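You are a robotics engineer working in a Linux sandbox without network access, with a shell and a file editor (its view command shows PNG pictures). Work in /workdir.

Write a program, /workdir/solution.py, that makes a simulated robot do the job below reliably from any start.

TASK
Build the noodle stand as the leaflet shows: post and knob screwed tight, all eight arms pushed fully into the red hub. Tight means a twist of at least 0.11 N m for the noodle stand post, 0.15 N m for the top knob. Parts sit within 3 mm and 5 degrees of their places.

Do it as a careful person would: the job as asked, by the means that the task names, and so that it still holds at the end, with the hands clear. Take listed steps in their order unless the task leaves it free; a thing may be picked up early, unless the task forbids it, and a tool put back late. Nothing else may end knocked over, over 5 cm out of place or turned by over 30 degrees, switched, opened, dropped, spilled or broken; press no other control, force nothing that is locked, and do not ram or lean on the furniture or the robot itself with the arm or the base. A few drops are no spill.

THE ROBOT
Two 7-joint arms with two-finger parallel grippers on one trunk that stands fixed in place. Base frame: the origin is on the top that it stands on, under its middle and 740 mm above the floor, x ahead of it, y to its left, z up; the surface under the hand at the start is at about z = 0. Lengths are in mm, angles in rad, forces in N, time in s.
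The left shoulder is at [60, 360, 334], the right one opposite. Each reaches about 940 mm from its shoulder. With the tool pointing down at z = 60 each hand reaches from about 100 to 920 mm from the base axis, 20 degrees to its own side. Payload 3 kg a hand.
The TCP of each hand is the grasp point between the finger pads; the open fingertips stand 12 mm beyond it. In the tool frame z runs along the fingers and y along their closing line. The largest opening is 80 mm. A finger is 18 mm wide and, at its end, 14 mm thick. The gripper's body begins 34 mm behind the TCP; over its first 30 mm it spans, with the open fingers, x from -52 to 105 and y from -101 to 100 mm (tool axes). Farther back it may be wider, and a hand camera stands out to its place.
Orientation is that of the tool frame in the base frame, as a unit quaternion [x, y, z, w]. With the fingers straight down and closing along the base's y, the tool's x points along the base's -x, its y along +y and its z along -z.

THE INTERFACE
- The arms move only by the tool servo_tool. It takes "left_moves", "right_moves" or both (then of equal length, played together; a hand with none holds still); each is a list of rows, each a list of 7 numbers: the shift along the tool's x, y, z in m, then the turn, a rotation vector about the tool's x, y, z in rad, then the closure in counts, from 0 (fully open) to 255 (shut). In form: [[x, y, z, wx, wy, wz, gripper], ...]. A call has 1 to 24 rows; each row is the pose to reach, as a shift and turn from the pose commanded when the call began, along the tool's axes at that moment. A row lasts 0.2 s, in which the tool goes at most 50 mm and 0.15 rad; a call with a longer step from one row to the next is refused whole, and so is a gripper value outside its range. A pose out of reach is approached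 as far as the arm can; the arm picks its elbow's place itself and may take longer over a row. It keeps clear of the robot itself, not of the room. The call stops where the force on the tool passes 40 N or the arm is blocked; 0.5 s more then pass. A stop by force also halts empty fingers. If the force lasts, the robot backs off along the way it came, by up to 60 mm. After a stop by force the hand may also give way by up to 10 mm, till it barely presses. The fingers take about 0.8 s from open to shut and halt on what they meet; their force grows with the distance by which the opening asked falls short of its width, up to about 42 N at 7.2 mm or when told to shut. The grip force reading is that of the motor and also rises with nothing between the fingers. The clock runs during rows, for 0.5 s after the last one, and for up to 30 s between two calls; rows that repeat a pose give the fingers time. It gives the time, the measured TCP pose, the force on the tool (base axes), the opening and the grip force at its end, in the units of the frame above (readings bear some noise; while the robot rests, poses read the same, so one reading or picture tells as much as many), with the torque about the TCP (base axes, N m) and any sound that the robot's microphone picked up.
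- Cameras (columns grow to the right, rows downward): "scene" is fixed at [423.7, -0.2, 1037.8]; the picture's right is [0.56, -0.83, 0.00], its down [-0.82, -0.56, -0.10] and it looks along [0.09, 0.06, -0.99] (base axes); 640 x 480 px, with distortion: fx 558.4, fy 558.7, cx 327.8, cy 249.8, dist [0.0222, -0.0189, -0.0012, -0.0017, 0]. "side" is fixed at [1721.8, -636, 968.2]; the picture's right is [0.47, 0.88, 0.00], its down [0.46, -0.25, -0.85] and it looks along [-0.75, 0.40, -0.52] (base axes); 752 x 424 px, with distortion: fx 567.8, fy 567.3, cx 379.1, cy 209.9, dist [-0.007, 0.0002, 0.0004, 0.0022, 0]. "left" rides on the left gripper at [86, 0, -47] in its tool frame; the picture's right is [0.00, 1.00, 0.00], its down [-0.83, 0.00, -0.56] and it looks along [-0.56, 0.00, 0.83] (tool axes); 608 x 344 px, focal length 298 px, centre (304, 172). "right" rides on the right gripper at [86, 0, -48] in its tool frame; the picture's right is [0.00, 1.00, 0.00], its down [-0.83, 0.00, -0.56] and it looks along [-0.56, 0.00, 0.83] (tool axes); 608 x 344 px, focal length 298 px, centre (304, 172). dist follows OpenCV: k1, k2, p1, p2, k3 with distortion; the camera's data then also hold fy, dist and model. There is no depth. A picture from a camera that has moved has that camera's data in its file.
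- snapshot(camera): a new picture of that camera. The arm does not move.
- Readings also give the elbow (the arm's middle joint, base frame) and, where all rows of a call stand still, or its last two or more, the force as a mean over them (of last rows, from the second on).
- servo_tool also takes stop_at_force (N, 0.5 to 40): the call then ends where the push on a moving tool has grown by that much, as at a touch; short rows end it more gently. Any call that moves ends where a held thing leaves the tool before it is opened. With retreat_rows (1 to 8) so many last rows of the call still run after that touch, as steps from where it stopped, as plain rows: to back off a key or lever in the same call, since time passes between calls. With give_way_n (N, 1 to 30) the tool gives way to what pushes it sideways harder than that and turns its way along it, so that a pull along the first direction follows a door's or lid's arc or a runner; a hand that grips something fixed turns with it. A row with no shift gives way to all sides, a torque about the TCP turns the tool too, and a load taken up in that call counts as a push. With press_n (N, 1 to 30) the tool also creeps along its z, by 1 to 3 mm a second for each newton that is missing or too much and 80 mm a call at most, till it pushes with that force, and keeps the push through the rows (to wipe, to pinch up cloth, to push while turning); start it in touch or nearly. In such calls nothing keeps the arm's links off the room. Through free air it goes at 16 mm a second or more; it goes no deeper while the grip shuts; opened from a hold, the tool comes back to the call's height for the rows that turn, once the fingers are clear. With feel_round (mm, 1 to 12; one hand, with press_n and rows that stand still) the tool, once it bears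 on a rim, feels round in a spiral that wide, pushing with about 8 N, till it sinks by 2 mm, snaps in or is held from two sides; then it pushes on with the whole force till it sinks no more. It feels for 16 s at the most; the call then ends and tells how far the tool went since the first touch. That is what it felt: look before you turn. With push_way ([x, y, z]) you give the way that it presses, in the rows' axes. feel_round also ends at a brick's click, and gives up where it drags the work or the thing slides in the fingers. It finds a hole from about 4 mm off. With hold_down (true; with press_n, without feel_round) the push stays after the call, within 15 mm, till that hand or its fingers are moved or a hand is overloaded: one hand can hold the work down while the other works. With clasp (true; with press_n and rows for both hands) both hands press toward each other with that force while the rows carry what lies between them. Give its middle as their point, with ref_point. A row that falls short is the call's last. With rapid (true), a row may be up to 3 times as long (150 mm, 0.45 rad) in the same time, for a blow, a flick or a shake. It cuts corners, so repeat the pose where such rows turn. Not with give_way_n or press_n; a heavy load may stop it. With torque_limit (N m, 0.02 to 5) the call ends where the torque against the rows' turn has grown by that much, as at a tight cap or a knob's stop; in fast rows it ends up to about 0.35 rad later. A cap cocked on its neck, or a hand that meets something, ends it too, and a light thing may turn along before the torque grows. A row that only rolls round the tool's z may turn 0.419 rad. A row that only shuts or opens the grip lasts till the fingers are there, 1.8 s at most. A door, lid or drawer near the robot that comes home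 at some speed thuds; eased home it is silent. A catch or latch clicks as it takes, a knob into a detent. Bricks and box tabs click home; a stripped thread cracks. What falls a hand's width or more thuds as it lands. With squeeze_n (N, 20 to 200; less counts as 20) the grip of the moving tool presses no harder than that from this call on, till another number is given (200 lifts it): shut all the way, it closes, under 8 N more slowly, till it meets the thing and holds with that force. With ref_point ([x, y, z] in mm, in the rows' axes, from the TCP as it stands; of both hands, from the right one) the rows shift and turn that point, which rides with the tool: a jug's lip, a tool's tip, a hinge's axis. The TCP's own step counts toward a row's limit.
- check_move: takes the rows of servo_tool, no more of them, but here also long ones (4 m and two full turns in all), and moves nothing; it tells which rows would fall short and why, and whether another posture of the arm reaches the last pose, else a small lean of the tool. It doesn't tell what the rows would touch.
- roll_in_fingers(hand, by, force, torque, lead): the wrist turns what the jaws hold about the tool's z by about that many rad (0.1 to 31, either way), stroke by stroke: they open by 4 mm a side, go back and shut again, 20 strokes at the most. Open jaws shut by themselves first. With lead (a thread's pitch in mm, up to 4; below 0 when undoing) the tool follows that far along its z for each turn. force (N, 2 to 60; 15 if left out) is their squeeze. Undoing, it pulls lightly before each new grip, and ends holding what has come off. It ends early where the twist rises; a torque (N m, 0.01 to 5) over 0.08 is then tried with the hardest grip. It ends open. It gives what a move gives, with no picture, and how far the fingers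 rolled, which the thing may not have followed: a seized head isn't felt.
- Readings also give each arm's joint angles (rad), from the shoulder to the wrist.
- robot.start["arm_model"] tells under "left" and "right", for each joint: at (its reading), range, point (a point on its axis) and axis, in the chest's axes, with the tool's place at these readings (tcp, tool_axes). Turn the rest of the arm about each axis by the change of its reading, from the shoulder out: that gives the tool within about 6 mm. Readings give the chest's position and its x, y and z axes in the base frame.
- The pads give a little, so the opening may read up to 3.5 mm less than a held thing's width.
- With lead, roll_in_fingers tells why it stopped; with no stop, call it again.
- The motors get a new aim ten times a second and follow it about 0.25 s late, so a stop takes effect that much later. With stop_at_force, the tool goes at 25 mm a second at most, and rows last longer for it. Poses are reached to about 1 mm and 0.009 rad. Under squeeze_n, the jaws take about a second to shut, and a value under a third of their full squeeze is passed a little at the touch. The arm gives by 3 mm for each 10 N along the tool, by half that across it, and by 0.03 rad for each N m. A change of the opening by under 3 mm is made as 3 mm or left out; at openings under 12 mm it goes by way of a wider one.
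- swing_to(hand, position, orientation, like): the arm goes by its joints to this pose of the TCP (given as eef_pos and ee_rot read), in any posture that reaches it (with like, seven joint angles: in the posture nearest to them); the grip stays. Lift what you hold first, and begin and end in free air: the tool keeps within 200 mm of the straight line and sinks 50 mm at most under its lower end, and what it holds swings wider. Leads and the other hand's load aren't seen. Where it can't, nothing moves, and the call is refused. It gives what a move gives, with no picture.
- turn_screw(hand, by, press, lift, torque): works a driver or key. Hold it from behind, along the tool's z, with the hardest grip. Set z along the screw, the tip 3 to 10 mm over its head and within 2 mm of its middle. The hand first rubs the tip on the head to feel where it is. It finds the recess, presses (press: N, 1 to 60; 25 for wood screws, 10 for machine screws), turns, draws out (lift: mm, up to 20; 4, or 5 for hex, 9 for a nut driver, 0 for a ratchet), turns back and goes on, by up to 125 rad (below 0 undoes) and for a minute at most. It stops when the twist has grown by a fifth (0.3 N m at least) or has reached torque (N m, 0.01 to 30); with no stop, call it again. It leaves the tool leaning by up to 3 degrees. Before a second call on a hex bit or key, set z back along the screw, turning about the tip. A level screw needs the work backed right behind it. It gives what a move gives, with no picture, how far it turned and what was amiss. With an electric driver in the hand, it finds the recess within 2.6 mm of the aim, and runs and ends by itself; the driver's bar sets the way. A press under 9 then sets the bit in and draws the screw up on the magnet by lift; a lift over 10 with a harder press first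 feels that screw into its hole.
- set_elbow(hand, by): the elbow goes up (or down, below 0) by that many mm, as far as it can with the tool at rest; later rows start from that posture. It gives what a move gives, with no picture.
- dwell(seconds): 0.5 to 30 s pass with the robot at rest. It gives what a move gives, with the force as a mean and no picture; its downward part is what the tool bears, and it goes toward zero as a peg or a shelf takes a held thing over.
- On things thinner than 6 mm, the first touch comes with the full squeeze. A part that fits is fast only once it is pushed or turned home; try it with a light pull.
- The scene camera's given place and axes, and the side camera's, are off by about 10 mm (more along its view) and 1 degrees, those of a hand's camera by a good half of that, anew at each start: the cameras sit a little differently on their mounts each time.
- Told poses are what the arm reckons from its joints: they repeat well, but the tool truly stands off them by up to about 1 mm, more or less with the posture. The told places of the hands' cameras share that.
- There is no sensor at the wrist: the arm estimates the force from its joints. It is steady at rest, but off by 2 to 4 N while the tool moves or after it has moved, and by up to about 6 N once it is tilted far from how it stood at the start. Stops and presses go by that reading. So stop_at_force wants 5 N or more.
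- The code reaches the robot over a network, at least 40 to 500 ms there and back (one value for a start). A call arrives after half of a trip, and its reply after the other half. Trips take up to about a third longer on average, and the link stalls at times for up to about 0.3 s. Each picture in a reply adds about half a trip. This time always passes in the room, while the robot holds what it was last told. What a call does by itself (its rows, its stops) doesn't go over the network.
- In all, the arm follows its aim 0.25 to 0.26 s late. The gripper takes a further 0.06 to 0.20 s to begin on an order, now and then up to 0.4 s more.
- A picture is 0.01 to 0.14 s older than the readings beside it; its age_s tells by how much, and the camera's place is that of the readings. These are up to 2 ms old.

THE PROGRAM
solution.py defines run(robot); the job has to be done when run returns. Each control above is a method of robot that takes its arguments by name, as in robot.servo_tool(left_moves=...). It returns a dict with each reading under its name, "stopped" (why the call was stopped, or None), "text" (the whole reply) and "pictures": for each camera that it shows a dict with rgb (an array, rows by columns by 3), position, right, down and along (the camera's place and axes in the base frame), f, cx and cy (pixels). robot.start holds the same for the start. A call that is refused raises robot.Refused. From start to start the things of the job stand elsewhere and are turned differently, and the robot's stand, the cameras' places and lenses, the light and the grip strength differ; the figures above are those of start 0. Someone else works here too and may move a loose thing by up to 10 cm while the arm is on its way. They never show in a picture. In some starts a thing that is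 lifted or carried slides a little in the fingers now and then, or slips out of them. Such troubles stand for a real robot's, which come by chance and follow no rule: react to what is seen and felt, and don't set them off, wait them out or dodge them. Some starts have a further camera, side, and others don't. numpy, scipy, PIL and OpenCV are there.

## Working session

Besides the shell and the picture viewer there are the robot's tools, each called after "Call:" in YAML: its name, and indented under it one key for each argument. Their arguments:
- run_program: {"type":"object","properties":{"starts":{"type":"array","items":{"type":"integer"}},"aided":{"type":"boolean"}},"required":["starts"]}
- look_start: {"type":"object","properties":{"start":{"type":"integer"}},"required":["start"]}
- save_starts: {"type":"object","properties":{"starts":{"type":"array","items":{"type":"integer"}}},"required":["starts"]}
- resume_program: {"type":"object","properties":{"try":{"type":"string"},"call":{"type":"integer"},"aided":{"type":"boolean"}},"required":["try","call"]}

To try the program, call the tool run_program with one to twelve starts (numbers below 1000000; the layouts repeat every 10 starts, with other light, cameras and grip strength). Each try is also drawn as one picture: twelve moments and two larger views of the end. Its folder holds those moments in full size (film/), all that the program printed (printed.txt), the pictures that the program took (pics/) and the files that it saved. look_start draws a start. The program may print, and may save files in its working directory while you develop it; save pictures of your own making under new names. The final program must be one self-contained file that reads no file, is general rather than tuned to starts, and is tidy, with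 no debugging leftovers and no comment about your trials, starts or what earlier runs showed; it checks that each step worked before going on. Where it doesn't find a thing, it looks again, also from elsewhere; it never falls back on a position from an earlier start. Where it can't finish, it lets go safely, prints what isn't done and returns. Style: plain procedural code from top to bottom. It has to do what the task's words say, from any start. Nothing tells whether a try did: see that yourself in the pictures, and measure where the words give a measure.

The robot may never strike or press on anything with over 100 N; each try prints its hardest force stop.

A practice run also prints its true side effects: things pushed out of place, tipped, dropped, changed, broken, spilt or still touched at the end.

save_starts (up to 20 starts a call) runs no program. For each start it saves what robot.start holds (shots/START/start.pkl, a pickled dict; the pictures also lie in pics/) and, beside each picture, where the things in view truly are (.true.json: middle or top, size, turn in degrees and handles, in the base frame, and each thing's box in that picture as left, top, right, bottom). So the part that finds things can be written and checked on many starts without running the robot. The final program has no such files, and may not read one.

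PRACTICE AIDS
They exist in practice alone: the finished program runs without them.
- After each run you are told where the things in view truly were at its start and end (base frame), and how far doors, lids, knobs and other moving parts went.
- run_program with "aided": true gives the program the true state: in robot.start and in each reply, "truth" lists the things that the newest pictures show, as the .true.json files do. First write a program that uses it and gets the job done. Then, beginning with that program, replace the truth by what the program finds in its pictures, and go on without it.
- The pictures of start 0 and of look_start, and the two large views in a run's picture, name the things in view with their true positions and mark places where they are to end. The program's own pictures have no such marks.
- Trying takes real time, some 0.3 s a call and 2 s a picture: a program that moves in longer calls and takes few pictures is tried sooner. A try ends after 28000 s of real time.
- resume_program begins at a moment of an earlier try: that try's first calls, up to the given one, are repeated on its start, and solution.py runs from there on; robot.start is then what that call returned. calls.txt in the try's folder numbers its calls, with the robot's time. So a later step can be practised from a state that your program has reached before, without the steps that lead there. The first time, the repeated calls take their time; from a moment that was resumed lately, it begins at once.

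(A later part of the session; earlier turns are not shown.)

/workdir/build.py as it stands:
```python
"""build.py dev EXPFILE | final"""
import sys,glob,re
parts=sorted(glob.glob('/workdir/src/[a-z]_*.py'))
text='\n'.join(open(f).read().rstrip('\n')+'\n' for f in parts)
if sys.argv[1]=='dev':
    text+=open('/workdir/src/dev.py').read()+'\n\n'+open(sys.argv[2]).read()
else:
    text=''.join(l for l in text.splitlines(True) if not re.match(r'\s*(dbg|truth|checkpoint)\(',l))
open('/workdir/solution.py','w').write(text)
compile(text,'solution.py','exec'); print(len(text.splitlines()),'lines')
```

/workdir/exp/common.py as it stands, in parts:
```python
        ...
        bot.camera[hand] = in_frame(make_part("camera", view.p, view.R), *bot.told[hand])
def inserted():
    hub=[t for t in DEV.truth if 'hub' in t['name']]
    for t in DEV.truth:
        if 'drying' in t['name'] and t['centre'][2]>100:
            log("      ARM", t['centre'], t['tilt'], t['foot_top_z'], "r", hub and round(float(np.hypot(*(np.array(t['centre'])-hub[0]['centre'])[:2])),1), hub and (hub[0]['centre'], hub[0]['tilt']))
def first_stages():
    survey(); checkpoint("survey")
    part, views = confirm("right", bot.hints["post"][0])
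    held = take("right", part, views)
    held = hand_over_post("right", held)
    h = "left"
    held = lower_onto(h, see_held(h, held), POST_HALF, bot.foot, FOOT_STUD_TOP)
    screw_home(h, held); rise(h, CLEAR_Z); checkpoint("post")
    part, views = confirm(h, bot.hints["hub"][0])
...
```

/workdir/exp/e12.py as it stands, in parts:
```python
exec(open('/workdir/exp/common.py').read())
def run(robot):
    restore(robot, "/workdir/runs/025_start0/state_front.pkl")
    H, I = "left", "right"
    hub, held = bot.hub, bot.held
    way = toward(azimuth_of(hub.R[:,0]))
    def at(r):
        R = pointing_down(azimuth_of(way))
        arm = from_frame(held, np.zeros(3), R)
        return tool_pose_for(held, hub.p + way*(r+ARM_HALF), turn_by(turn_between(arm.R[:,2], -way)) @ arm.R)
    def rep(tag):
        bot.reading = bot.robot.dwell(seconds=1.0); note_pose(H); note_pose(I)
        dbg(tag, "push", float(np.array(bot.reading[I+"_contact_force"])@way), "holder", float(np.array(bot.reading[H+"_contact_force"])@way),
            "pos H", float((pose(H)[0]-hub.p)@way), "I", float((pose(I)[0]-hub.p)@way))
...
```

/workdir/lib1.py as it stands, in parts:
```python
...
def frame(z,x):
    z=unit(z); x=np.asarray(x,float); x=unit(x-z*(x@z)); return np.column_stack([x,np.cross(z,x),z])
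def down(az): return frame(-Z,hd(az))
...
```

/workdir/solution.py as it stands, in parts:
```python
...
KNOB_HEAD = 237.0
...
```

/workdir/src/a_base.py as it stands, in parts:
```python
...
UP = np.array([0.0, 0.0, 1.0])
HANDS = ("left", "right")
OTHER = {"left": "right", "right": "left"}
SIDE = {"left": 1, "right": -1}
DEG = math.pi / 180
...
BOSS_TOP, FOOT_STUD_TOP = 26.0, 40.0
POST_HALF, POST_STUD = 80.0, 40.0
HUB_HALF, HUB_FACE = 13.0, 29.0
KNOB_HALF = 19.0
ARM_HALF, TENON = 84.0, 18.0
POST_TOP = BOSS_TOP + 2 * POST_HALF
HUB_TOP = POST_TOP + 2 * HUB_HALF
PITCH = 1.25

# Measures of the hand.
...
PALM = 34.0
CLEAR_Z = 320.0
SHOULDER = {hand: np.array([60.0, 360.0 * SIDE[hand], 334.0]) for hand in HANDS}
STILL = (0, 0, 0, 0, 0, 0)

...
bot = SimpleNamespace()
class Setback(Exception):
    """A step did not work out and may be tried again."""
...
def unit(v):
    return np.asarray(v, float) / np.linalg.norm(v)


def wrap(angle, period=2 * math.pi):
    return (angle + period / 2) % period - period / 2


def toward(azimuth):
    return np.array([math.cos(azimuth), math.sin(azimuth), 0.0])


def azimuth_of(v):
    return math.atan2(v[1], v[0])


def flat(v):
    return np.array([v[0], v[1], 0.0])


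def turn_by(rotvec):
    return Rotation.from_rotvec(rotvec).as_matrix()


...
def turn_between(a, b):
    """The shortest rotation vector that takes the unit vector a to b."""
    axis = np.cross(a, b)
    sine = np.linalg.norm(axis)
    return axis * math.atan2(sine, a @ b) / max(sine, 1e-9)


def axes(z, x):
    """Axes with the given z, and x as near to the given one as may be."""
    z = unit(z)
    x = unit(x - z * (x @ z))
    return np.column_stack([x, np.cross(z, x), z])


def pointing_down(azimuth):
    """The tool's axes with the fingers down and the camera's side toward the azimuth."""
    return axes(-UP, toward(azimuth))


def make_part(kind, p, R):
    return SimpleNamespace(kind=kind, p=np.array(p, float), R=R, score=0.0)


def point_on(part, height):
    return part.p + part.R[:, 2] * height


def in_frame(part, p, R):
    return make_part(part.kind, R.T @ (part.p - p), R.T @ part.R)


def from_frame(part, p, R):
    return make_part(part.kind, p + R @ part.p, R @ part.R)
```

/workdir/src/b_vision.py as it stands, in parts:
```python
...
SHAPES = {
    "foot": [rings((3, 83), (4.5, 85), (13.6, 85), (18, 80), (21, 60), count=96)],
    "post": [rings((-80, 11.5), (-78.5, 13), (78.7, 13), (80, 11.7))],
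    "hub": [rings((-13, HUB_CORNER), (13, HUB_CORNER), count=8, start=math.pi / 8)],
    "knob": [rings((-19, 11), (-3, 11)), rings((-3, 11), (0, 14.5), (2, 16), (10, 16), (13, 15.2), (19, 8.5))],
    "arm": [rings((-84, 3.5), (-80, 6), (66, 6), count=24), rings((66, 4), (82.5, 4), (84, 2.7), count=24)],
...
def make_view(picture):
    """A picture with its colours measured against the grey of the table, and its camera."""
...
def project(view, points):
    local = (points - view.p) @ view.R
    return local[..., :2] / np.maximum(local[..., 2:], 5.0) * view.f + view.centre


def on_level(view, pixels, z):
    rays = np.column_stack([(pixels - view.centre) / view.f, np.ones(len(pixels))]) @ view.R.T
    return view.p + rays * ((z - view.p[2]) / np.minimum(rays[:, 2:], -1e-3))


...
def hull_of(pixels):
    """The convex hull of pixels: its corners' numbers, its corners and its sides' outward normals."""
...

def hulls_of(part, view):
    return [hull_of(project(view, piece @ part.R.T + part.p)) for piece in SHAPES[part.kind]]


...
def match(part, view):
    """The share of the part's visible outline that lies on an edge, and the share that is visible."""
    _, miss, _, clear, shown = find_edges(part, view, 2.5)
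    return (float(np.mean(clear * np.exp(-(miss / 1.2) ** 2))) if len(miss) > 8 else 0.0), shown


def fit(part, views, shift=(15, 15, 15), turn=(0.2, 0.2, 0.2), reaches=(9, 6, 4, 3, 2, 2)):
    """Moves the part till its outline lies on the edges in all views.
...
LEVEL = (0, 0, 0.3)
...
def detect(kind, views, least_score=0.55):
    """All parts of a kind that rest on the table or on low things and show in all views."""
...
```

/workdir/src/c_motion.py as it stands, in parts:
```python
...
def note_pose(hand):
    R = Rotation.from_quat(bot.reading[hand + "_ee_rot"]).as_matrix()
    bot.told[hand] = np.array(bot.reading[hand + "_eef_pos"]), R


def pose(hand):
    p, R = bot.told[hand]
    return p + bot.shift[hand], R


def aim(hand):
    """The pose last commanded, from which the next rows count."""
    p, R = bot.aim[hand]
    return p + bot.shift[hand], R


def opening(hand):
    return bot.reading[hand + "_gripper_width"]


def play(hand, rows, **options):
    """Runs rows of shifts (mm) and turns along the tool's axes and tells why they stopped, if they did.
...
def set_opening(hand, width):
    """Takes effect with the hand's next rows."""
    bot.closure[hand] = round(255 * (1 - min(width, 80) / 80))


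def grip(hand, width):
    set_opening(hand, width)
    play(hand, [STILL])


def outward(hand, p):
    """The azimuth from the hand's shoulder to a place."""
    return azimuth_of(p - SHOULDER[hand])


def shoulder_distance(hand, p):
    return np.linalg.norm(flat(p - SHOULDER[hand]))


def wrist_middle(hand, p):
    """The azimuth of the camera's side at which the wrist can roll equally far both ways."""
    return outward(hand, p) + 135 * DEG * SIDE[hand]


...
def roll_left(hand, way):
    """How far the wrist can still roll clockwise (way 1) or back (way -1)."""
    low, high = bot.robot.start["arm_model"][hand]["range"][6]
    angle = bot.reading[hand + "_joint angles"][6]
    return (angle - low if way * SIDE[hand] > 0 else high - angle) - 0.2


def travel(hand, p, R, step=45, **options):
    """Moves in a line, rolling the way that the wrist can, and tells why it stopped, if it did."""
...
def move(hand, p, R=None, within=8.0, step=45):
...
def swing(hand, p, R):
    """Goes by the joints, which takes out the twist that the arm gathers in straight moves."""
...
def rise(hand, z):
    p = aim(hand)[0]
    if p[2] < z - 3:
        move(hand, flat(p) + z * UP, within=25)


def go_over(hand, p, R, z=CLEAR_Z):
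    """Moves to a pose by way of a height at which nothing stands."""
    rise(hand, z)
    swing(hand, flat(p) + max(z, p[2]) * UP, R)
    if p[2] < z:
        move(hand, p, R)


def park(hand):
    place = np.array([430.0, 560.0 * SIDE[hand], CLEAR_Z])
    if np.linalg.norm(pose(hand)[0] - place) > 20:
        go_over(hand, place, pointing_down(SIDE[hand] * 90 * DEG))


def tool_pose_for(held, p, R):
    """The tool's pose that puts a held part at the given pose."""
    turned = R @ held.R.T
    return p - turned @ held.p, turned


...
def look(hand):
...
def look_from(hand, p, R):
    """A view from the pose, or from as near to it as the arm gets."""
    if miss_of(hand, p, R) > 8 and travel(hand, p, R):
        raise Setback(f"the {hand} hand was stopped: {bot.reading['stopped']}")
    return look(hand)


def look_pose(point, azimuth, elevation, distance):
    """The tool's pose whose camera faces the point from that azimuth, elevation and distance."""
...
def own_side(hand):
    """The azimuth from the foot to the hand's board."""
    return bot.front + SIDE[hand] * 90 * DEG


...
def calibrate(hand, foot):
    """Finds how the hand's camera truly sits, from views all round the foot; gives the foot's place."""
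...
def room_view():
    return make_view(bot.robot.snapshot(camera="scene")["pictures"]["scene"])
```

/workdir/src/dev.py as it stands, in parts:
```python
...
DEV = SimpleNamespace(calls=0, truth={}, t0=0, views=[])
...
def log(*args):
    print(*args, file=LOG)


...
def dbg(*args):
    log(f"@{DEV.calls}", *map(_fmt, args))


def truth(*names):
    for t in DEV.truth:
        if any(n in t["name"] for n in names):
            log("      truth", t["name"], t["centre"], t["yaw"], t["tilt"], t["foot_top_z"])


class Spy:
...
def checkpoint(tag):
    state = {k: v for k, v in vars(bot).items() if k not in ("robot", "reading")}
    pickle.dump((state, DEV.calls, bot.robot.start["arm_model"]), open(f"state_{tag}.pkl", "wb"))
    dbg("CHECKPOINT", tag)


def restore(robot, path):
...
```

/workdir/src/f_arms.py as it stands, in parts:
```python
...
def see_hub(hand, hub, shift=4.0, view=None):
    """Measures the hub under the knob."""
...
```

```bash
cd /workdir && tail -3 runs/028_start0/calls.txt | cut -c1-200; cat > exp/e13.py <<'EOF'
exec(open('/workdir/exp/common.py').read())
def run(robot):
    restore(robot, "/workdir/runs/025_start0/state_front.pkl")
    H, I = "left", "right"
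    for h in HANDS: note_pose(h); bot.aim[h] = bot.told[h]; bot.closure[h] = 255
    hub, held = bot.hub, bot.held
    way = toward(azimuth_of(hub.R[:,0]))
    def rep(tag):
        bot.reading = bot.robot.dwell(seconds=1.0); note_pose(H); note_pose(I)
        dbg(tag, "push", float(np.array(bot.reading[I+"_contact_force"])@way), "holder", float(np.array(bot.reading[H+"_contact_force"])@way),
            "pos H", float((pose(H)[0]-hub.p)@way), "I", float((pose(I)[0]-hub.p)@way), bot.reading[I+"_contact_force"])
    v = look(H); inserted()
    h2 = see_hub(H, hub, 10, v)
    arm = make_part("arm", h2.p + way*95 - 3*UP, axes(-way + 0.04*UP, UP))
    arm = fit(arm, [v], (3,3,.3), (.01,.01,.05)); dbg(arm)
    grip(I, 40)
    R = pointing_down(azimuth_of(way))
    move(I, point_on(arm, -36), R); move(I, point_on(arm, -36), R); rep("open")
    grip(I, 0); rep("shut")
    p = aim(I)[0]
    for d in (1.5, 3, 4.5, 6, 7.5, 9):
        travel(I, p + way*d, R); rep(d); look(H); inserted()
EOF
python3 build.py dev exp/e13.py
```

```text
291 430.2 s servo_tool
292 430.3 s snapshot
293 431.5 s servo_tool
995 lines
```

Call:
resume_program:
  try: "028_start0"
  call: 293
  aided: true

```text
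start 0: the program crashed; ended at 432 s after 1 calls; force stops 1, the hardest at 40 N; side effects: nt knob is still touched; picture: runs/029_start0/film.png
truly, at the start (base frame, mm): noodle stand foot middle [434.0, -7.0, 20.0], turned 112.0 degrees; arm hub middle [242.0, 79.0, 22.0], turned 135.0 degrees; drying arm middle [695.0, -112.0, 23.0], turned 48.0 degrees; drying arm middle [666.0, -143.0, 23.0], turned 48.0 degrees; drying arm middle [638.0, -174.0, 23.0], turned 48.0 degrees; drying arm middle [610.0, -205.0, 23.0], turned 48.0 degrees; drying arm middle [332.0, 263.0, 23.0], turned -135.0 degrees; drying arm middle [302.0, 233.0, 23.0], turned -135.0 degrees; drying arm middle [273.0, 204.0, 23.0], turned -135.0 degrees; drying arm middle [243.0, 174.0, 23.0], turned -135.0 degrees; noodle stand post middle [575.0, -256.0, 30.0], turned 48.0 degrees; top knob middle [166.0, 183.0, 28.0], turned -173.0 degrees; left noodle board middle [626.0, -193.0, 13.0], turned 138.0 degrees; right noodle board middle [254.0, 191.0, 11.0], turned 135.0 degrees; small yellow t-shirt middle [528.0, -574.0, 38.0], its own corners (two of the hem, then the upper outer ends) [[519.0, -566.0, 27.0], [523.0, -589.0, 5.0], [585.0, -548.0, 5.0], [499.0, -661.0, 7.0]], the middle of its top edge [566.0, -622.0, 5.0], 18% lying open
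truly, at the end (base frame, mm): noodle stand foot middle [426.0, -5.0, 20.0], turned -25.0 degrees; arm hub middle [426.0, -5.0, 199.0], turned 90.0 degrees; drying arm middle [694.0, -113.0, 23.0], turned 48.0 degrees; drying arm middle [666.0, -144.0, 23.0], turned 48.0 degrees; drying arm middle [493.0, -72.0, 196.0], turned 34.0 degrees; drying arm middle [609.0, -206.0, 23.0], turned 48.0 degrees; drying arm middle [332.0, 263.0, 23.0], turned -135.0 degrees; drying arm middle [302.0, 233.0, 23.0], turned -135.0 degrees; drying arm middle [273.0, 204.0, 23.0], turned -135.0 degrees; drying arm middle [242.0, 174.0, 23.0], turned -136.0 degrees; noodle stand post middle [426.0, -5.0, 126.0], turned 88.0 degrees; top knob middle [426.0, -5.0, 231.0], turned 134.0 degrees; left noodle board middle [626.0, -194.0, 13.0], turned 138.0 degrees; noodle stand leaflet middle [234.0, -226.0, 133.0], turned 123.0 degrees; right noodle board middle [254.0, 191.0, 11.0], turned 135.0 degrees
Traceback (most recent call last):
  File "solution.py", line 986, in run
    h2 = see_hub(H, hub, 10, v)
  File "solution.py", line 886, in see_hub
    raise Setback("the hub is not seen on the stand")
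<run_path>.Setback: the hub is not seen on the stand
```

```bash
cd /workdir && grep -E "^@|ARM|heard|sound" runs/029_start0/log.txt | cut -c1-170
```

```text
      ARM [493.0, -72.0, 196.0] 92 [186.0, 207.0] r 94.8 ([426.0, -5.0, 199.0], 0)
@249 hub <hub [436.71 -18.88 199.49] z[-0.0, -0.0, 1.0] xaz-65.5 s0.29>
```

```bash
cd /workdir && sed -i 's/h2 = see_hub(H, hub, 10, v)/h2 = make_part("hub", [426,-5,199], hub.R)/' exp/e13.py && python3 build.py dev exp/e13.py
```

```text
995 lines
```

Call:
resume_program:
  try: "028_start0"
  call: 293
  aided: true

```text
start 0: the program ran to its end; ended at 454 s after 25 calls; force stops 0; side effects: nt knob is still touched; nt arm2 is still touched; picture: runs/030_start0/film.png
truly, at the start (base frame, mm): noodle stand foot middle [434.0, -7.0, 20.0], turned 112.0 degrees; arm hub middle [242.0, 79.0, 22.0], turned 135.0 degrees; drying arm middle [695.0, -112.0, 23.0], turned 48.0 degrees; drying arm middle [666.0, -143.0, 23.0], turned 48.0 degrees; drying arm middle [638.0, -174.0, 23.0], turned 48.0 degrees; drying arm middle [610.0, -205.0, 23.0], turned 48.0 degrees; drying arm middle [332.0, 263.0, 23.0], turned -135.0 degrees; drying arm middle [302.0, 233.0, 23.0], turned -135.0 degrees; drying arm middle [273.0, 204.0, 23.0], turned -135.0 degrees; drying arm middle [243.0, 174.0, 23.0], turned -135.0 degrees; noodle stand post middle [575.0, -256.0, 30.0], turned 48.0 degrees; top knob middle [166.0, 183.0, 28.0], turned -173.0 degrees; left noodle board middle [626.0, -193.0, 13.0], turned 138.0 degrees; right noodle board middle [254.0, 191.0, 11.0], turned 135.0 degrees; small yellow t-shirt middle [528.0, -574.0, 38.0], its own corners (two of the hem, then the upper outer ends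) [[519.0, -566.0, 27.0], [523.0, -589.0, 5.0], [585.0, -548.0, 5.0], [499.0, -661.0, 7.0]], the middle of its top edge [566.0, -622.0, 5.0], 18% lying open
truly, at the end (base frame, mm): noodle stand foot middle [426.0, -5.0, 20.0], turned -25.0 degrees; arm hub middle [426.0, -6.0, 199.0], turned 90.0 degrees; drying arm middle [694.0, -113.0, 23.0], turned 48.0 degrees; drying arm middle [666.0, -144.0, 23.0], turned 48.0 degrees; drying arm middle [499.0, -79.0, 197.0], turned 37.0 degrees; drying arm middle [609.0, -206.0, 23.0], turned 48.0 degrees; drying arm middle [332.0, 263.0, 23.0], turned -135.0 degrees; drying arm middle [302.0, 233.0, 23.0], turned -135.0 degrees; drying arm middle [273.0, 204.0, 23.0], turned -135.0 degrees; drying arm middle [242.0, 174.0, 23.0], turned -136.0 degrees; noodle stand post middle [426.0, -5.0, 126.0], turned 88.0 degrees; top knob middle [426.0, -5.0, 231.0], turned 134.0 degrees; left noodle board middle [626.0, -194.0, 13.0], turned 138.0 degrees; noodle stand leaflet middle [234.0, -226.0, 133.0], turned 123.0 degrees; right noodle board middle [254.0, 191.0, 11.0], turned 135.0 degrees
```

```bash
cd /workdir && grep -E "^@|ARM|heard|sound" runs/030_start0/log.txt | cut -c1-170
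```

```text
      ARM [493.0, -72.0, 196.0] 92 [186.0, 207.0] r 94.8 ([426.0, -5.0, 199.0], 0)
@249 <arm [493.77 -72.53 195.95] z[-0.704, 0.709, 0.04] xaz-44.8 s0.55>
@253 open push 1.693 holder 1.550 pos H -9.453 I 120.184 [0.700, -1.700, 3.000]
@255 shut push 2.350 holder 1.393 pos H -9.384 I 120.329 [3.500, 0.200, 2.700]
@257 1.500 push 1.496 holder 1.255 pos H -9.384 I 121.533 [2.300, 0.200, 2.900]
      ARM [494.0, -74.0, 197.0] 92 [188.0, 206.0] r 96.9 ([426.0, -5.0, 199.0], 0)
@260 3 push -0.984 holder 1.321 pos H -9.384 I 123.513 [0.000, 1.400, 3.800]
      ARM [495.0, -75.0, 197.0] 92 [188.0, 206.0] r 98.3 ([426.0, -5.0, 199.0], 0)
@263 4.500 push 0.278 holder 1.463 pos H -9.314 I 124.431 [-0.400, -0.800, 2.900]
      ARM [496.0, -76.0, 197.0] 92 [187.0, 206.0] r 99.7 ([426.0, -5.0, 199.0], 0)
@266 6 push -2.321 holder 1.955 pos H -9.244 I 125.987 [-0.200, 3.100, 1.400]
      ARM [497.0, -77.0, 197.0] 92 [188.0, 206.0] r 100.4 ([426.0, -6.0, 199.0], 0)
@269 7.500 push -3.591 holder 2.237 pos H -9.173 I 127.467 [-0.800, 4.300, 3.200]
      ARM [498.0, -78.0, 197.0] 92 [187.0, 206.0] r 101.8 ([426.0, -6.0, 199.0], 0)
@272 9 push -0.833 holder 2.025 pos H -9.315 I 129.311 [1.200, 2.400, 3.900]
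      ARM [499.0, -79.0, 197.0] 92 [187.0, 206.0] r 103.2 ([426.0, -6.0, 199.0], 0)
```

```bash
cd /workdir && cp -r src src_bak1 && cat > src/d_pick.py <<'EOF'

# ---------------------------------------------------------------- finding parts

def survey():
    """Finds the foot and the way the boards face, and sets both hands' cameras right."""
    for hand in HANDS:
        park(hand)
    view = room_view()
    feet = detect("foot", [view])
    if not feet:
        raise Setback("the foot is not seen")
    arms = detect("arm", [view])
    bot.front = wrap(np.angle(sum(np.exp(2j * azimuth_of(arm.R[:, 2])) for arm in arms)) / 2 + 90 * DEG, math.pi)
    foot = make_part("foot", on_level(view, project(view, feet[0].p[None]), 0)[0], np.eye(3))
    room_shift = -foot.p
    for hand in HANDS:
        bot.shift[hand] = np.zeros(3)
        seen = calibrate(hand, foot)
        if hand == "left":
            foot.p = flat(seen.p)
        elif np.linalg.norm(seen.p - foot.p) > 6:
            raise Setback("the hands do not agree on the foot's place")
        bot.shift[hand] = foot.p - seen.p
        park(hand)
    bot.stand, bot.room_shift = foot, room_shift + foot.p
    note_hints(view)
    dbg("survey", bot.front / DEG, bot.stand, bot.shift, bot.room_shift)


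def note_hints(view):
    """Notes where the room's camera shows things like the parts."""
    for kind in ("post", "hub", "knob", "arm"):
        bot.hints[kind] = detect(kind, [view], 0.45)
        for part in bot.hints[kind]:
            part.p = on_level(view, project(view, part.p[None]), 24)[0] + bot.room_shift


def hand_for(p):
    return "left" if (p - bot.stand.p) @ toward(own_side("left")) > 0 else "right"


def urgency(part):
    """Orders parts: prints on the leaflet last, those in a tight spot first, then hand by hand from the stand out."""
    hand, away = hand_for(part.p), part.p - bot.stand.p
    return away @ toward(bot.front) < -200, cramp(hand, part.p) == 0, SIDE[hand], np.linalg.norm(flat(away))


def look_round(hand, p):
    """Two views of a place from a safe height."""
    views = []
    for turn in (-30, 30):
        turn += 45 if shoulder_distance(hand, p) < 520 else 135
        place = look_pose(p, outward(hand, p) + SIDE[hand] * turn * DEG, 58 * DEG, 360)
        if not views:
            go_over(hand, *place)
        views.append(look_from(hand, *place))
    return views


def likely_places(kind):
    """Where to look for a part: where it was seen, where the room's camera shows it now, then all round the stand."""
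    for anew in (False, True):
        if anew:
            for hand in HANDS:
                park(hand)
            note_hints(room_view())
        for hint in sorted(bot.hints[kind], key=urgency):
            bot.hints[kind] = [other for other in bot.hints[kind] if other is not hint]
            yield hint.p
    for ahead, aside in ((0, 240), (0, -240), (130, 60), (130, -60), (-130, 100), (-130, -100), (0, 420), (0, -420)):
        yield flat(bot.stand.p) + ahead * toward(bot.front) + aside * toward(own_side("left")) + 20 * UP


def seek(kind):
    """Finds a loose part of the kind; gives the hand for it, the part and the views that show it."""
    for p in likely_places(kind):
        hand = hand_for(p)
        park(OTHER[hand])
        views = look_round(hand, p)
        parts = detect(kind, views) or detect(kind, views[::-1])
        dbg("seek", p, parts)
        if parts:
            part = min(parts, key=lambda one: np.linalg.norm(one.p - p))
            return hand_for(part.p), part, views
    raise Setback(f"no loose {kind} is to be seen")


# ---------------------------------------------------------------- taking parts

def is_lying(part):
    return abs(part.R[2, 2]) < 0.7


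def cramp(hand, p):
    """How far the tool has to lean toward the shoulder at a place that lies too near it."""
    return max(0.0, 320 - shoulder_distance(hand, p)) / 3.8 * DEG


def grip_pose(hand, part):
    """The tool's pose that takes the part from above, and the opening for it."""
    axis = part.R[:, 2]
    if part.kind in ("arm", "post"):
        along, width = (-36, 28) if part.kind == "arm" else (0, 46)
        if part.kind == "arm" and cramp(hand, point_on(part, along)) > 0:
            along = 45
        p, R = point_on(part, along), axes(axis * axis[2] - UP, -axis)
        p[2] = max(p[2], 13.5 if p[2] < (10.5 if part.kind == "arm" else 17.5) else 22.5)
    else:
        side = outward(hand, part.p) + math.pi if cramp(hand, part.p) > 0 else bot.front
        if part.kind == "hub":
            p, width = part.p + 3 * UP, 76
            side += wrap(azimuth_of(part.R[:, 0]) - side, 45 * DEG)
        else:
            p, width = part.p + (7 if axis[2] > 0 else 16) * UP, 54
        R = pointing_down(side)
    lean = cramp(hand, p) * np.sign(-R[:, 0] @ toward(outward(hand, p)))
    return p, R @ turn_by((0, lean, 0)), width


def refit(part, views):
    turn = (0.1, 0.1, 0.1) if is_lying(part) else LEVEL if part.kind == "hub" else (0, 0, 0)
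    return fit(part, views, (8, 8, 8), turn, (9, 6, 4, 3, 2, 2))


def take(hand, part, views):
    """Comes down on a part, checking its place on the way, grips it and lifts it off."""
    for height in (120, 45):
        p, R, width = grip_pose(hand, part)
        set_opening(hand, width)
        if height > 100:
            go_over(hand, p + height * UP, R)
        move(hand, p + height * UP, R)
        views = views[-2:] + [look(hand)]
        part = refit(part, views)
        dbg("take", height, part)
        if part.score < 0.5:
            raise Setback(f"the {part.kind} is no longer where it was")
    p, R, width = grip_pose(hand, part)
    move(hand, p + 24 * UP, R)
    if travel(hand, p, R, stop_at_force=7) and pose(hand)[0][2] > p[2] + 5:
        raise Setback(f"something lies in the way beside the {part.kind}")
    move(hand, pose(hand)[0] + UP if bot.reading["stopped"] else p, R)
    close_on(hand, part)
    bot.taken_from = p
    rise(hand, 70)
    see_held(hand)


GRIP_WIDTHS = {"post": (22, 28), "hub": (54, 60), "knob": (18, 34), "arm": (7.5, 13.5)}


def has_grip(hand, kind):
    least, most = GRIP_WIDTHS[kind]
    return bot.closure[hand] == 255 and least < opening(hand) < most


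def check_grip(hand, kind):
    if not has_grip(hand, kind):
        raise Setback(f"the {hand} hand does not hold the {kind}")


def close_on(hand, part):
    """Shuts the fingers, which draw the part to their middle, and notes its pose in the tool's axes."""
    grip(hand, 0)
    check_grip(hand, part.kind)
    held = in_frame(part, *pose(hand))
    held.p[1] -= point_on(held, -held.p @ held.R[:, 2])[1]
    if part.kind == "arm":
        held.p[1], held.R = 0.0, axes(held.R[:, 2] * (1, 0, 1), held.R[:, 0])
    bot.held[hand] = held


def let_go(hand, width):
    grip(hand, width)
    bot.held[hand] = None


def carried(hand):
    """The held part in the base frame."""
    return from_frame(bot.held[hand], *pose(hand))


def see_held(hand):
    """Measures how a part now lies in the fingers: it may have slid along the pads or tipped between them."""
    held = bot.held[hand]
    check_grip(hand, held.kind)
    view = look(hand)
    p, R = pose(hand)
    view.p, view.R = R.T @ (view.p - p), R.T @ view.R
    seen = fit(held, [view], (4, 1, 4), (0.02, 0.1, 0.02), (14, 10, 7, 5, 3, 2, 2))
    dbg("held", held, "->", seen)
    if seen.score < 0.4:
        raise Setback(f"the {held.kind} is not seen in the {hand} hand")
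    bot.held[hand] = seen


def placing(hand, p, R):
    """The tool's pose, as near to the axes R as may be, that puts the held part's middle at p and its z along way."""
    return tool_pose_for(bot.held[hand], p, R)


def carry_pose(hand, p, way, R):
    """The tool's pose, leaned from R no more than need be, with the held part at p and its z along the way."""
    held = bot.held[hand]
    return tool_pose_for(held, p, turn_by(turn_between(R @ held.R[:, 2], way)) @ R @ held.R)


# ---------------------------------------------------------------- from hand to hand

def withdraw(hand, width, distance=70):
    let_go(hand, width)
    p, R = pose(hand)
    move(hand, p - distance * R[:, 2], within=25)


def see_offered(taker):
    part = fit(carried(OTHER[taker]), [look(taker)], (3, 3, 3), (0.03, 0.03, 0.03))
    dbg("offered", carried(OTHER[taker]), "->", part)
    truth(part.kind)
    check_grip(OTHER[taker], part.kind)
    if part.score < 0.3:
        raise Setback(f"the {part.kind} is not seen between the hands")
    return part


def pass_post(giver):
    """Stands the post upright in the air and takes it by its top with the other hand, the stud against the palm."""
    taker = OTHER[giver]
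    middle = bot.stand.p + 30 * toward(own_side(giver)) + 190 * UP
    level = axes(toward(own_side(taker)), -UP)
    rise(giver, 150)
    move(giver, *carry_pose(giver, middle, UP, level))
    see_held(giver)
    move(giver, *carry_pose(giver, middle, UP, level))
    R = pointing_down(own_side(taker))
    set_opening(taker, 50)
    go_over(taker, point_on(carried(giver), POST_HALF + POST_STUD + 30), R, 340)
    post = see_offered(taker)
    R = axes(-post.R[:, 2], R[:, 0])
    top = point_on(post, POST_HALF + POST_STUD - PALM)
    move(taker, top + 8 * post.R[:, 2], R)
    travel(taker, top - 4 * post.R[:, 2], R, step=1.5, stop_at_force=5)
    close_on(taker, post)
    bot.held[taker].p[2] = POST_HALF + POST_STUD - PALM
    withdraw(giver, 60, 90)
    park(giver)


def pass_across(giver):
    """Passes a part between hands that face each other: an arm goes by its butt end, a knob by its head."""
    taker = OTHER[giver]
    way, ahead = np.array([0.0, SIDE[giver], 0.0]), toward(0)
    park(taker)
    rise(giver, CLEAR_Z)
    swing(giver, MEETING + 100 * way, pointing_down(0))
    move(giver, MEETING, axes(-way, ahead))
    see_held(giver)

    def grip_on(part):
        axis = part.R[:, 2]
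        if part.kind == "knob":
            return point_on(part, 8), axes(-axis, -UP)
        return point_on(part, -55), axes(way - axis * (axis @ way), -axis)

    set_opening(taker, 56)
    p, R = grip_on(carried(giver))
    swing(taker, p - 200 * way, pointing_down(0 if bot.held[giver].kind == "arm" else azimuth_of(-way)))
    move(taker, p - 50 * R[:, 2], R)
    part = see_offered(taker)
    p, R = grip_on(part)
    move(taker, p - 25 * R[:, 2], R)
    move(taker, p, R, within=3, step=10)
    close_on(taker, part)
    withdraw(giver, 56)
    for hand in (giver, taker):
        move(hand, MEETING + 200 * SIDE[hand] * toward(90 * DEG), pointing_down(0), within=25)
    park(giver)
    see_held(taker)


def is_ready(held):
    """Whether a part lies in the fingers so that it can be mounted."""
    if held.kind == "arm":
        return held.p[0] < -20 and held.R[0, 2] < -0.9
    return held.kind == "hub" or held.R[2, 2] < -0.6


def fetch(kind):
    """Gets a part of the kind into a hand, gripped so that it can be mounted, and gives that hand."""
    hand = next((hand for hand in HANDS if bot.held[hand]), None)
    if hand is None:
        hand, part, views = seek(kind)
        park(OTHER[hand])
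        make_room(hand, part)
        take(hand, part, views)
    if is_ready(bot.held[hand]):
        return hand
    if kind == "post":
        pass_post(hand)
    else:
        pass_across(hand)
    return OTHER[hand]
EOF
python3 - <<'EOF'
import re
s=open('/workdir/src/d_pick.py').read()
i=s.index('def placing('); j=s.index('def carry_pose(')
s=s[:i]+s[j:]
open('/workdir/src/d_pick.py','w').write(s)
s=open('/workdir/src/a_base.py').read()
s=s.replace("HUB_TOP = POST_TOP + 2 * HUB_HALF\nPITCH = 1.25\n","HUB_MIDDLE = POST_TOP + HUB_HALF\nKNOB_MIDDLE = HUB_MIDDLE + HUB_HALF + KNOB_HALF\nKNOB_HEAD = KNOB_MIDDLE + 6\nSEAT = HUB_FACE - TENON\n")
s=s.replace("STILL = (","MEETING = np.array([450.0, 0.0, 390.0])\nSTILL = (")
open('/workdir/src/a_base.py','w').write(s)
EOF
cat > src/e_post.py <<'EOF'

# ---------------------------------------------------------------- watching the stand

def on_stand(kind, z):
    return make_part(kind, flat(bot.stand.p) + z * UP, np.eye(3))


def offsets(spacing, radius):
    """Level offsets that cover a disc, ring by ring from its middle."""
    yield np.zeros(3)
    for ring in range(1, int(radius / spacing) + 1):
        for n in range(6 * ring):
            yield ring * spacing * toward((n + 0.5) * 60 * DEG / ring)


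def see_stand(view, radius=12):
    """Measures the stand by its foot, its foot and post, or its hub, seeking up to radius from where it was."""
    was, best = bot.stand, None
    spacing = 14 * np.linalg.norm(was.p - view.p) / view.f
    for offset in offsets(spacing, radius):
        hidden = hulls_of(on_stand("knob", KNOB_MIDDLE), view, offset) if "knob" in bot.placed else []
        shown = SimpleNamespace(**{**vars(view), "hidden": view.hidden + hidden})
        for turn in (0, 15, -15) if was.kind == "hub" else (0,):
            guess = make_part(was.kind, was.p + offset, turn_by(turn * DEG * UP) @ was.R)
            seen = fit(guess, [shown], (spacing, spacing, 0.3), LEVEL if was.kind == "hub" else (0, 0, 0),
                       (14, 9, 6, 4, 3, 2, 2))
            best = seen if best is None or seen.score > best.score else best
        if best.score > 0.7:
            break
    dbg("stand", best)
    if best.score < 0.45:
        raise Setback("the stand is not where it was")
    yaw = azimuth_of(was.R[:, 0])
    best.R = axes(UP, toward(yaw + wrap(azimuth_of(best.R[:, 0]) - yaw, 45 * DEG)))
    best.p[2] = was.p[2]
    bot.stand = best


def look_over(hand, turn=90):
    """Looks down on the whole stand from the hand's side and measures it."""
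    target = flat(bot.stand.p) + (HUB_MIDDLE if "post" in bot.placed else 120) * UP
    go_over(hand, *look_pose(target, outward(hand, target) + SIDE[hand] * (turn + 45) * DEG, 56 * DEG, 330))
    view = look(hand)
    see_stand(view, 120)
    return view


def height_error(hand, kind, z):
    """How far a part on the stand sits above its place, from two sides; None if it is not there."""
    views = [look_over(hand, turn) for turn in (40, 130)]
    seen = fit(on_stand(kind, z), views, (2, 2, 10), LEVEL if kind == "hub" else (0, 0, 0))
    dbg("height", seen, seen.p[2] - z)
    truth(kind)
    return seen.p[2] - z if seen.score > 0.3 else None


# ---------------------------------------------------------------- post, hub and knob

def turn_about(hand, point, angle, step, **options):
    """Turns the tool clockwise about the vertical through a point and tells why it stopped, if it did."""
    p, R = aim(hand)
    count = math.ceil(abs(angle) / step - 1e-6)
    turns = [-UP * angle * (n + 1) / count for n in range(count)]
    rows = [(*(R.T @ (turn_by(turn) - np.eye(3)) @ (p - point)), *(R.T @ turn)) for turn in turns]
    return play(hand, rows, **options)


def downward(hand, force):
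    """The options with which a leaning tool presses straight down."""
    return {"press_n": force, "push_way": (aim(hand)[1].T @ -UP).tolist()}


def lower_onto(hand, half, stud_top):
    """Slides the held part, whose bottom lies half below its middle, a little way over the stud."""
    kind = bot.held[hand].kind
    R = pointing_down(own_side(hand) if kind == "hub" else wrist_middle(hand, bot.stand.p) + 140 * DEG)

    def over(height, offset=np.zeros(3)):
        return carry_pose(hand, flat(bot.stand.p + offset) + (stud_top + half + height) * UP, UP, R)

    def see_below():
        view = look(hand)
        view.hidden += hulls_of(carried(hand), view)
        see_stand(view, 30)

    go_over(hand, *over(25), z=over(25)[0][2])
    see_below()
    for offset in [np.zeros(3), *offsets(1.2, 2.5)]:
        see_held(hand)
        move(hand, *over(8, offset))
        see_below()
        move(hand, *over(2.5, offset))
        play(hand, [STILL] * 12, **downward(hand, 6))
        check_grip(hand, kind)
        bottom = point_on(carried(hand), -half)
        dbg("peck", offset, bottom - flat(bot.stand.p))
        if bottom[2] < stud_top - 3.2:
            return
        rise(hand, over(14)[0][2])
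    raise Setback(f"the {kind} does not go over the stud")


def level_tool(hand):
    return pointing_down(azimuth_of(aim(hand)[1][:, 0]))


def roll(hand, angle, step, **options):
    count = min(24, math.ceil(abs(angle) / step))
    return play(hand, [(0, 0, 0, 0, 0, angle * (n + 1) / count) for n in range(count)], **options)


def let_go_of_twist(hand):
    """Opens the fingers and gives the twist that they bore; the arm rests, so its reading's error drops out."""
    twist = bot.reading[hand + "_wrist_torque"][2]
    let_go(hand, opening(hand) + 12)
    return twist - bot.reading[hand + "_wrist_torque"][2]


def start_thread(hand):
    """Turns the held part onto its stud and lets go; gives the height at which to grip it again."""
    kind = bot.held[hand].kind
    for _ in range(2):
        turn_about(hand, from_frame(bot.held[hand], *aim(hand)).p, min(2.8, roll_left(hand, 1)), 0.14,
                   **downward(hand, 6))
    bot.stand.p[:2] = carried(hand).p[:2]
    dbg("started", carried(hand))
    let_go_of_twist(hand)
    bot.placed.add(kind)
    return pose(hand)[0][2] + 1.5


def screw_home(hand, kind, z):
    """Turns a part, stroke by stroke with the open hand round it, till it bears a tight thread's twist."""
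    twist = 0.0
    for _ in range(18):
        near = twist > 0.08
        move(hand, flat(bot.stand.p) + (z + 4) * UP, level_tool(hand))
        roll(hand, -min(1.2 if near else 6, roll_left(hand, -1)), 0.35)
        move(hand, flat(bot.stand.p) + z * UP, level_tool(hand))
        grip(hand, 0)
        check_grip(hand, kind)
        if near or roll(hand, roll_left(hand, 1) - 0.3, 0.2, press_n=9, torque_limit=0.4):
            roll(hand, 0.2, 0.02, press_n=13)
        bot.stand.p[:2] = pose(hand)[0][:2]
        z = max(z - 1.0, pose(hand)[0][2] + 0.5)
        twist = let_go_of_twist(hand)
        dbg("twist", twist)
        if twist > 0.21:
            rise(hand, CLEAR_Z)
            return
    raise Setback(f"the {kind} does not get tight")


def screw_on(kind, half, middle, stud_top, grip_z):
    """Mounts the post or the knob; one that already sits on its stud is only screwed on."""
    hand = "left"
    error = height_error(hand, kind, middle) if kind in bot.placed else None
    if error is None:
        bot.placed.discard(kind)
        hand = fetch(kind)
        lower_onto(hand, half, stud_top)
        z = start_thread(hand)
    else:
        z = grip_z + max(error, 0) + 1.5
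        set_opening(hand, 60)
        go_over(hand, flat(bot.stand.p) + (z + 4) * UP, pointing_down(wrist_middle(hand, bot.stand.p)))
    screw_home(hand, kind, z)
    error = height_error(hand, kind, middle)
    if error is None or error > 2.5:
        raise Setback(f"the {kind} is not screwed down")


def mount_post():
    screw_on("post", POST_HALF, BOSS_TOP + POST_HALF, FOOT_STUD_TOP, POST_TOP + POST_STUD - PALM)
    bot.stand.kind = "stand"


def mount_hub():
    hand = "left"
    if "hub" not in bot.placed:
        hand = fetch("hub")
        lower_onto(hand, HUB_HALF, POST_TOP + POST_STUD)
        p, R = aim(hand)
        travel(hand, p + (HUB_MIDDLE + 3 - carried(hand).p[2]) * UP, R, step=4, stop_at_force=7)
        play(hand, [STILL] * 6, **downward(hand, 6))
        let_go(hand, 76)
        bot.placed.add("hub")
        rise(hand, CLEAR_Z)
    error = height_error(hand, "hub", HUB_MIDDLE)
    if error is None:
        bot.placed.discard("hub")
    if error is None or error > 2.5:
        raise Setback("the hub does not sit on the post")
    bot.stand = on_stand("hub", HUB_MIDDLE)


def mount_knob():
    screw_on("knob", KNOB_HALF, KNOB_MIDDLE, POST_TOP + POST_STUD, KNOB_HEAD)
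EOF
cat > src/f_arms.py <<'EOF'

# ---------------------------------------------------------------- arms

def hole_azimuth(hole):
    return azimuth_of(bot.stand.R[:, 0]) + hole * 45 * DEG


def see_arm(hole, views):
    """Fits an arm to a hole, in which it droops a little; gives how well it fits and how far it stands out."""
    way = toward(hole_azimuth(hole))
    axis = unit(0.04 * UP - way)
    seated = make_part("arm", bot.stand.p + HUB_FACE * way - (ARM_HALF - TENON) * axis, axes(axis, UP))
    covers = [bot.stand, on_stand("knob", KNOB_MIDDLE)]
    views = [SimpleNamespace(**{**vars(view), "hidden": view.hidden + [h for c in covers for h in hulls_of(c, view)]})
             for view in views]
    seen = fit(seated, views, (5, 5, 0.5), (0.005, 0.005, 0.04))
    return max(match(seen, view)[0] for view in views), (seen.p - seated.p) @ way


def count_arms(hand):
    """Looks at the stand from two sides and notes, for each filled hole, how far its arm stands out."""
    views = [look_over(hand, turn) for turn in (110, 40)]
    seen = {hole: see_arm(hole, views) for hole in range(8)}
    bot.arms = {hole: gap for hole, (score, gap) in seen.items() if score > 0.45}
    dbg("count", [(hole, round(score, 2), round(float(gap), 1)) for hole, (score, gap) in seen.items()])
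    inserted()


def next_holes():
    """The free holes that complete the first cross, or else all free holes."""
    free = [hole for hole in range(8) if hole not in bot.arms]
    return [hole for hole in free if all((hole - other) % 2 == 0 for other in bot.arms)] or free


def over_knob(hand, azimuth):
    """Brings the open hand down round the knob's head."""
    set_opening(hand, 70)
    go_over(hand, flat(bot.stand.p) + (KNOB_HEAD + 30) * UP, pointing_down(azimuth))
    see_stand(look(hand))
    move(hand, flat(bot.stand.p) + KNOB_HEAD * UP)


def turn_stand(hand, angle):
    """Turns the stand by its knob, clockwise so that no thread loosens, with most of its weight in the hand."""
    angle = min(angle, 110 * DEG)
    over_knob(hand, outward(hand, bot.stand.p) + SIDE[hand] * 100 * DEG + angle)
    grip(hand, 0)
    check_grip(hand, "knob")
    count = math.ceil(angle / 0.1)
    play(hand, [(0, 0, -1.5, 0, 0, angle * n / count) for n in range(count + 1)] + [(0, 0, 0, 0, 0, angle)] * 2)
    grip(hand, 70)
    bot.stand.R = turn_by(-angle * UP) @ bot.stand.R
    rise(hand, CLEAR_Z)


def make_room(hand, part):
    """Turns the stand if one of its arms lies in the way of the hand that is to come down on a part."""
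    p, R, _ = grip_pose(hand, part)
    level = pointing_down(azimuth_of(R[:, 0]))

    def room(angle):
        points = [bot.stand.p + r * toward(hole_azimuth(hole) - angle) for hole in bot.arms for r in (100, 140, 185)]
        return min([10.0] + [max(abs(x - 25) - 85, abs(y) - 102) for x, y, _ in (np.array(points) - p) @ level])

    for _ in range(3 if bot.arms else 0):
        angle = max(np.arange(0, 360, 5) * DEG, key=room)
        dbg("room", room(0), angle / DEG, room(angle))
        if room(angle) < room(0) + 5:
            return
        turn_stand(hand, angle)
        count_arms(hand)


def hold_stand(hand, wanted):
    """Turns one of the wanted holes away from the hand's shoulder, holds the knob and gives that hole.

    The hand leans back, which leaves room for the other one and puts its camera over the hole.
    """
    for _ in range(6):
        count_arms(hand)
        away = outward(hand, bot.stand.p)
        angles = {hole: (hole_azimuth(hole) - away + 10 * DEG) % (2 * math.pi) - 10 * DEG for hole in wanted()}
        if not angles:
            raise Setback("the stand's arms are not as they were")
        hole = min(angles, key=angles.get)
        if angles[hole] < 10 * DEG:
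            over_knob(hand, away)
            move(hand, flat(bot.stand.p) + KNOB_HEAD * UP, axes(toward(away) - UP, UP))
            grip(hand, 0)
            check_grip(hand, "knob")
            return hole
        turn_stand(hand, angles[hole])
    raise Setback("the stand does not turn")


def leave_stand(hand):
    grip(hand, 70)
    p, R = aim(hand)
    move(hand, p - 60 * R[:, 2] + 45 * UP, within=25)


def slide_in(hand, hole):
    """Slides the held arm into a hole of the stand, which the other hand holds and watches, and pushes it home."""
    def at(tip, above=0.0):
        way = toward(hole_azimuth(hole))
        return carry_pose(hand, bot.stand.p + (tip + ARM_HALF) * way + above * UP, -way,
                          pointing_down(hole_azimuth(hole)))

    def tip_distance():
        return np.linalg.norm(flat(point_on(carried(hand), ARM_HALF) - bot.stand.p))

    view = look(OTHER[hand])
    see_stand(view)
    if see_arm(hole, [view])[0] > 0.45:
        raise Setback("the hole is not free")
    p, R = aim(hand)
    move(hand, p + max(0, 205 - tip_distance()) * R[:, 0])
    rise(hand, HUB_MIDDLE + 50)
    move(hand, *at(70, 50))
    move(hand, *at(70))
    for above in (0, 0, 1.5, -1.5, 3, -3, 4.5, -4.5):
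        see_held(hand)
        move(hand, *at(37, above))
        view = look(OTHER[hand])
        see_stand(view)
        arm = fit(carried(hand), [view], (4, 4, 0.3), (0.003, 0.003, 0.03))
        dbg("front", carried(hand), "->", arm, point_on(arm, ARM_HALF) - bot.stand.p)
        inserted()
        if arm.score < 0.4:
            raise Setback("the arm is not seen before the hole")
        bot.held[hand] = in_frame(arm, *pose(hand))
        move(hand, *at(33, above))
        travel(hand, *at(19, above), step=1.5, stop_at_force=7)
        dbg("entered", tip_distance())
        if tip_distance() < 23:
            travel(hand, *at(SEAT - 4, above), step=2)
            dbg("pushed", tip_distance(), np.array(bot.reading[hand + "_contact_force"]) @ toward(hole_azimuth(hole)))
            let_go(hand, 40)
            return
        move(hand, *at(37, above))
    raise Setback("the arm does not go into the hole")


def push_butt(hand, hole):
    """Pushes an arm that sits in its hole home with the shut fingers."""
    way, R = toward(hole_azimuth(hole)), pointing_down(hole_azimuth(hole))
    touch = bot.stand.p + (SEAT + 2 * ARM_HALF + 9) * way - 6 * UP
    set_opening(hand, 0)
    go_over(hand, touch + 25 * way, R)
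    travel(hand, touch - 4 * way, R, step=1.5)
    move(hand, touch + 25 * way, R)
    set_opening(hand, 40)


def mount_arm():
    hand = fetch("arm")
    hole = hold_stand(OTHER[hand], next_holes)
    slide_in(hand, hole)
    rise(hand, HUB_MIDDLE + 50)
    park(hand)
    view = look(OTHER[hand])
    see_stand(view)
    score, bot.arms[hole] = see_arm(hole, [view])
    dbg("mounted", hole, score, bot.arms[hole])
    inserted()
    leave_stand(OTHER[hand])
    if score < 0.45:
        del bot.arms[hole]
        raise Setback("the arm did not stay in its hole")


def standing_out():
    return [hole for hole, gap in bot.arms.items() if gap > 1.5]


def finish_arms():
    """Checks that all eight arms are there and pushes home any that stands out."""
    for _ in range(12):
        park("right")
        count_arms("left")
        if len(bot.arms) < 8:
            mount_arm()
        elif standing_out():
            push_butt("right", hold_stand("left", standing_out))
            park("right")
            leave_stand("left")
        else:
            return
    raise Setback("not all arms are fully in")
EOF
cat > src/g_main.py <<'EOF'

# ---------------------------------------------------------------- the job

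def wake(robot):
    bot.robot, bot.reading = robot, robot.start
    bot.closure, bot.shift, bot.mount, bot.told, bot.aim, bot.camera, bot.held = {}, {}, {}, {}, {}, {}, {}
    bot.stand, bot.placed, bot.arms, bot.hints = None, set(), {}, {}
    for hand in HANDS:
        bot.closure[hand], bot.shift[hand], bot.mount[hand], bot.held[hand] = 0, np.zeros(3), np.zeros(6), None
        note_pose(hand)
        bot.aim[hand] = bot.told[hand]
        view = make_view(robot.start["pictures"][hand])
        bot.camera[hand] = in_frame(make_part("camera", view.p, view.R), *bot.told[hand])


def regroup():
    """After a setback: frees and parks the hands, keeping a part that is still held, and finds the stand again."""
    for hand in HANDS:
        if bot.held[hand] and (bot.held[OTHER[hand]] or not has_grip(hand, bot.held[hand].kind)):
            bot.held[hand] = None
    for hand in sorted(HANDS, key=lambda one: bot.held[one] is None):
        if not bot.held[hand]:
            grip(hand, max(opening(hand) + 14, 30))
        p, R = aim(hand)
        travel(hand, p - 40 * R[:, 2], R)
    for hand in HANDS:
        park(hand)
    if bot.stand:
        look_over("right" if bot.held["left"] else "left")
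        park("right" if bot.held["left"] else "left")


def persist(step, tries=5):
    """Runs a step till it works out."""
    for attempt in range(tries):
        try:
            if attempt:
                regroup()
            return step()
        except (Setback, bot.robot.Refused) as trouble:
            dbg("SETBACK", step.__name__, trouble)
            print(f"setback: {trouble}")
    raise Setback("gave up")


STEPS = [(survey, "finding the foot"), (mount_post, "post"), (mount_hub, "hub"), (mount_knob, "knob"),
         *((mount_arm, f"arm {n}") for n in range(1, 9)), (finish_arms, "check of the arms")]


def build(first=0):
    for number, (step, name) in list(enumerate(STEPS))[first:]:
        try:
            persist(step)
            checkpoint(number + 1)
        except Setback:
            print("not done:", ", ".join(name for _, name in STEPS[number:]))
            break
    for hand in HANDS:
        park(hand)
EOF
python3 - <<'EOF'
s=open('/workdir/src/b_vision.py').read()
s=s.replace('''def hulls_of(part, view):
    return [hull_of(project(view, piece @ part.R.T + part.p)) for piece in SHAPES[part.kind]]''','''def hulls_of(part, view, offset=0.0):
    return [hull_of(project(view, piece @ part.R.T + part.p + offset)) for piece in SHAPES[part.kind]]''')
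open('/workdir/src/b_vision.py','w').write(s)
s=open('/workdir/src/dev.py').read()
s+='''

def inserted():
    hub = [t for t in DEV.truth if 'hub' in t['name']]
    if not hub:
        return
    c, out = np.array(hub[0]['centre']), []
    for t in DEV.truth:
        if 'drying' in t['name'] and t['centre'][2] > 100:
            d = np.array(t['centre']) - c
            out.append(f"az{azimuth_of(d) / DEG:.1f} r{np.hypot(*d[:2]):.1f} z{t['centre'][2]:.0f} t{t['tilt']}")
    log("      ARMS hub", c, hub[0]['yaw'], hub[0]['tilt'], "|", "; ".join(out))
'''
open('/workdir/src/dev.py','w').write(s)
s=open('/workdir/build.py').read()
s=s.replace("(dbg|truth|checkpoint)","(dbg|truth|checkpoint|inserted)")
open('/workdir/build.py','w').write(s)
EOF
cat > exp/full.py <<'EOF'
def run(robot):
    wake(Spy(robot))
    build()
EOF
python3 build.py dev exp/full.py
```

```text
1435 lines
```

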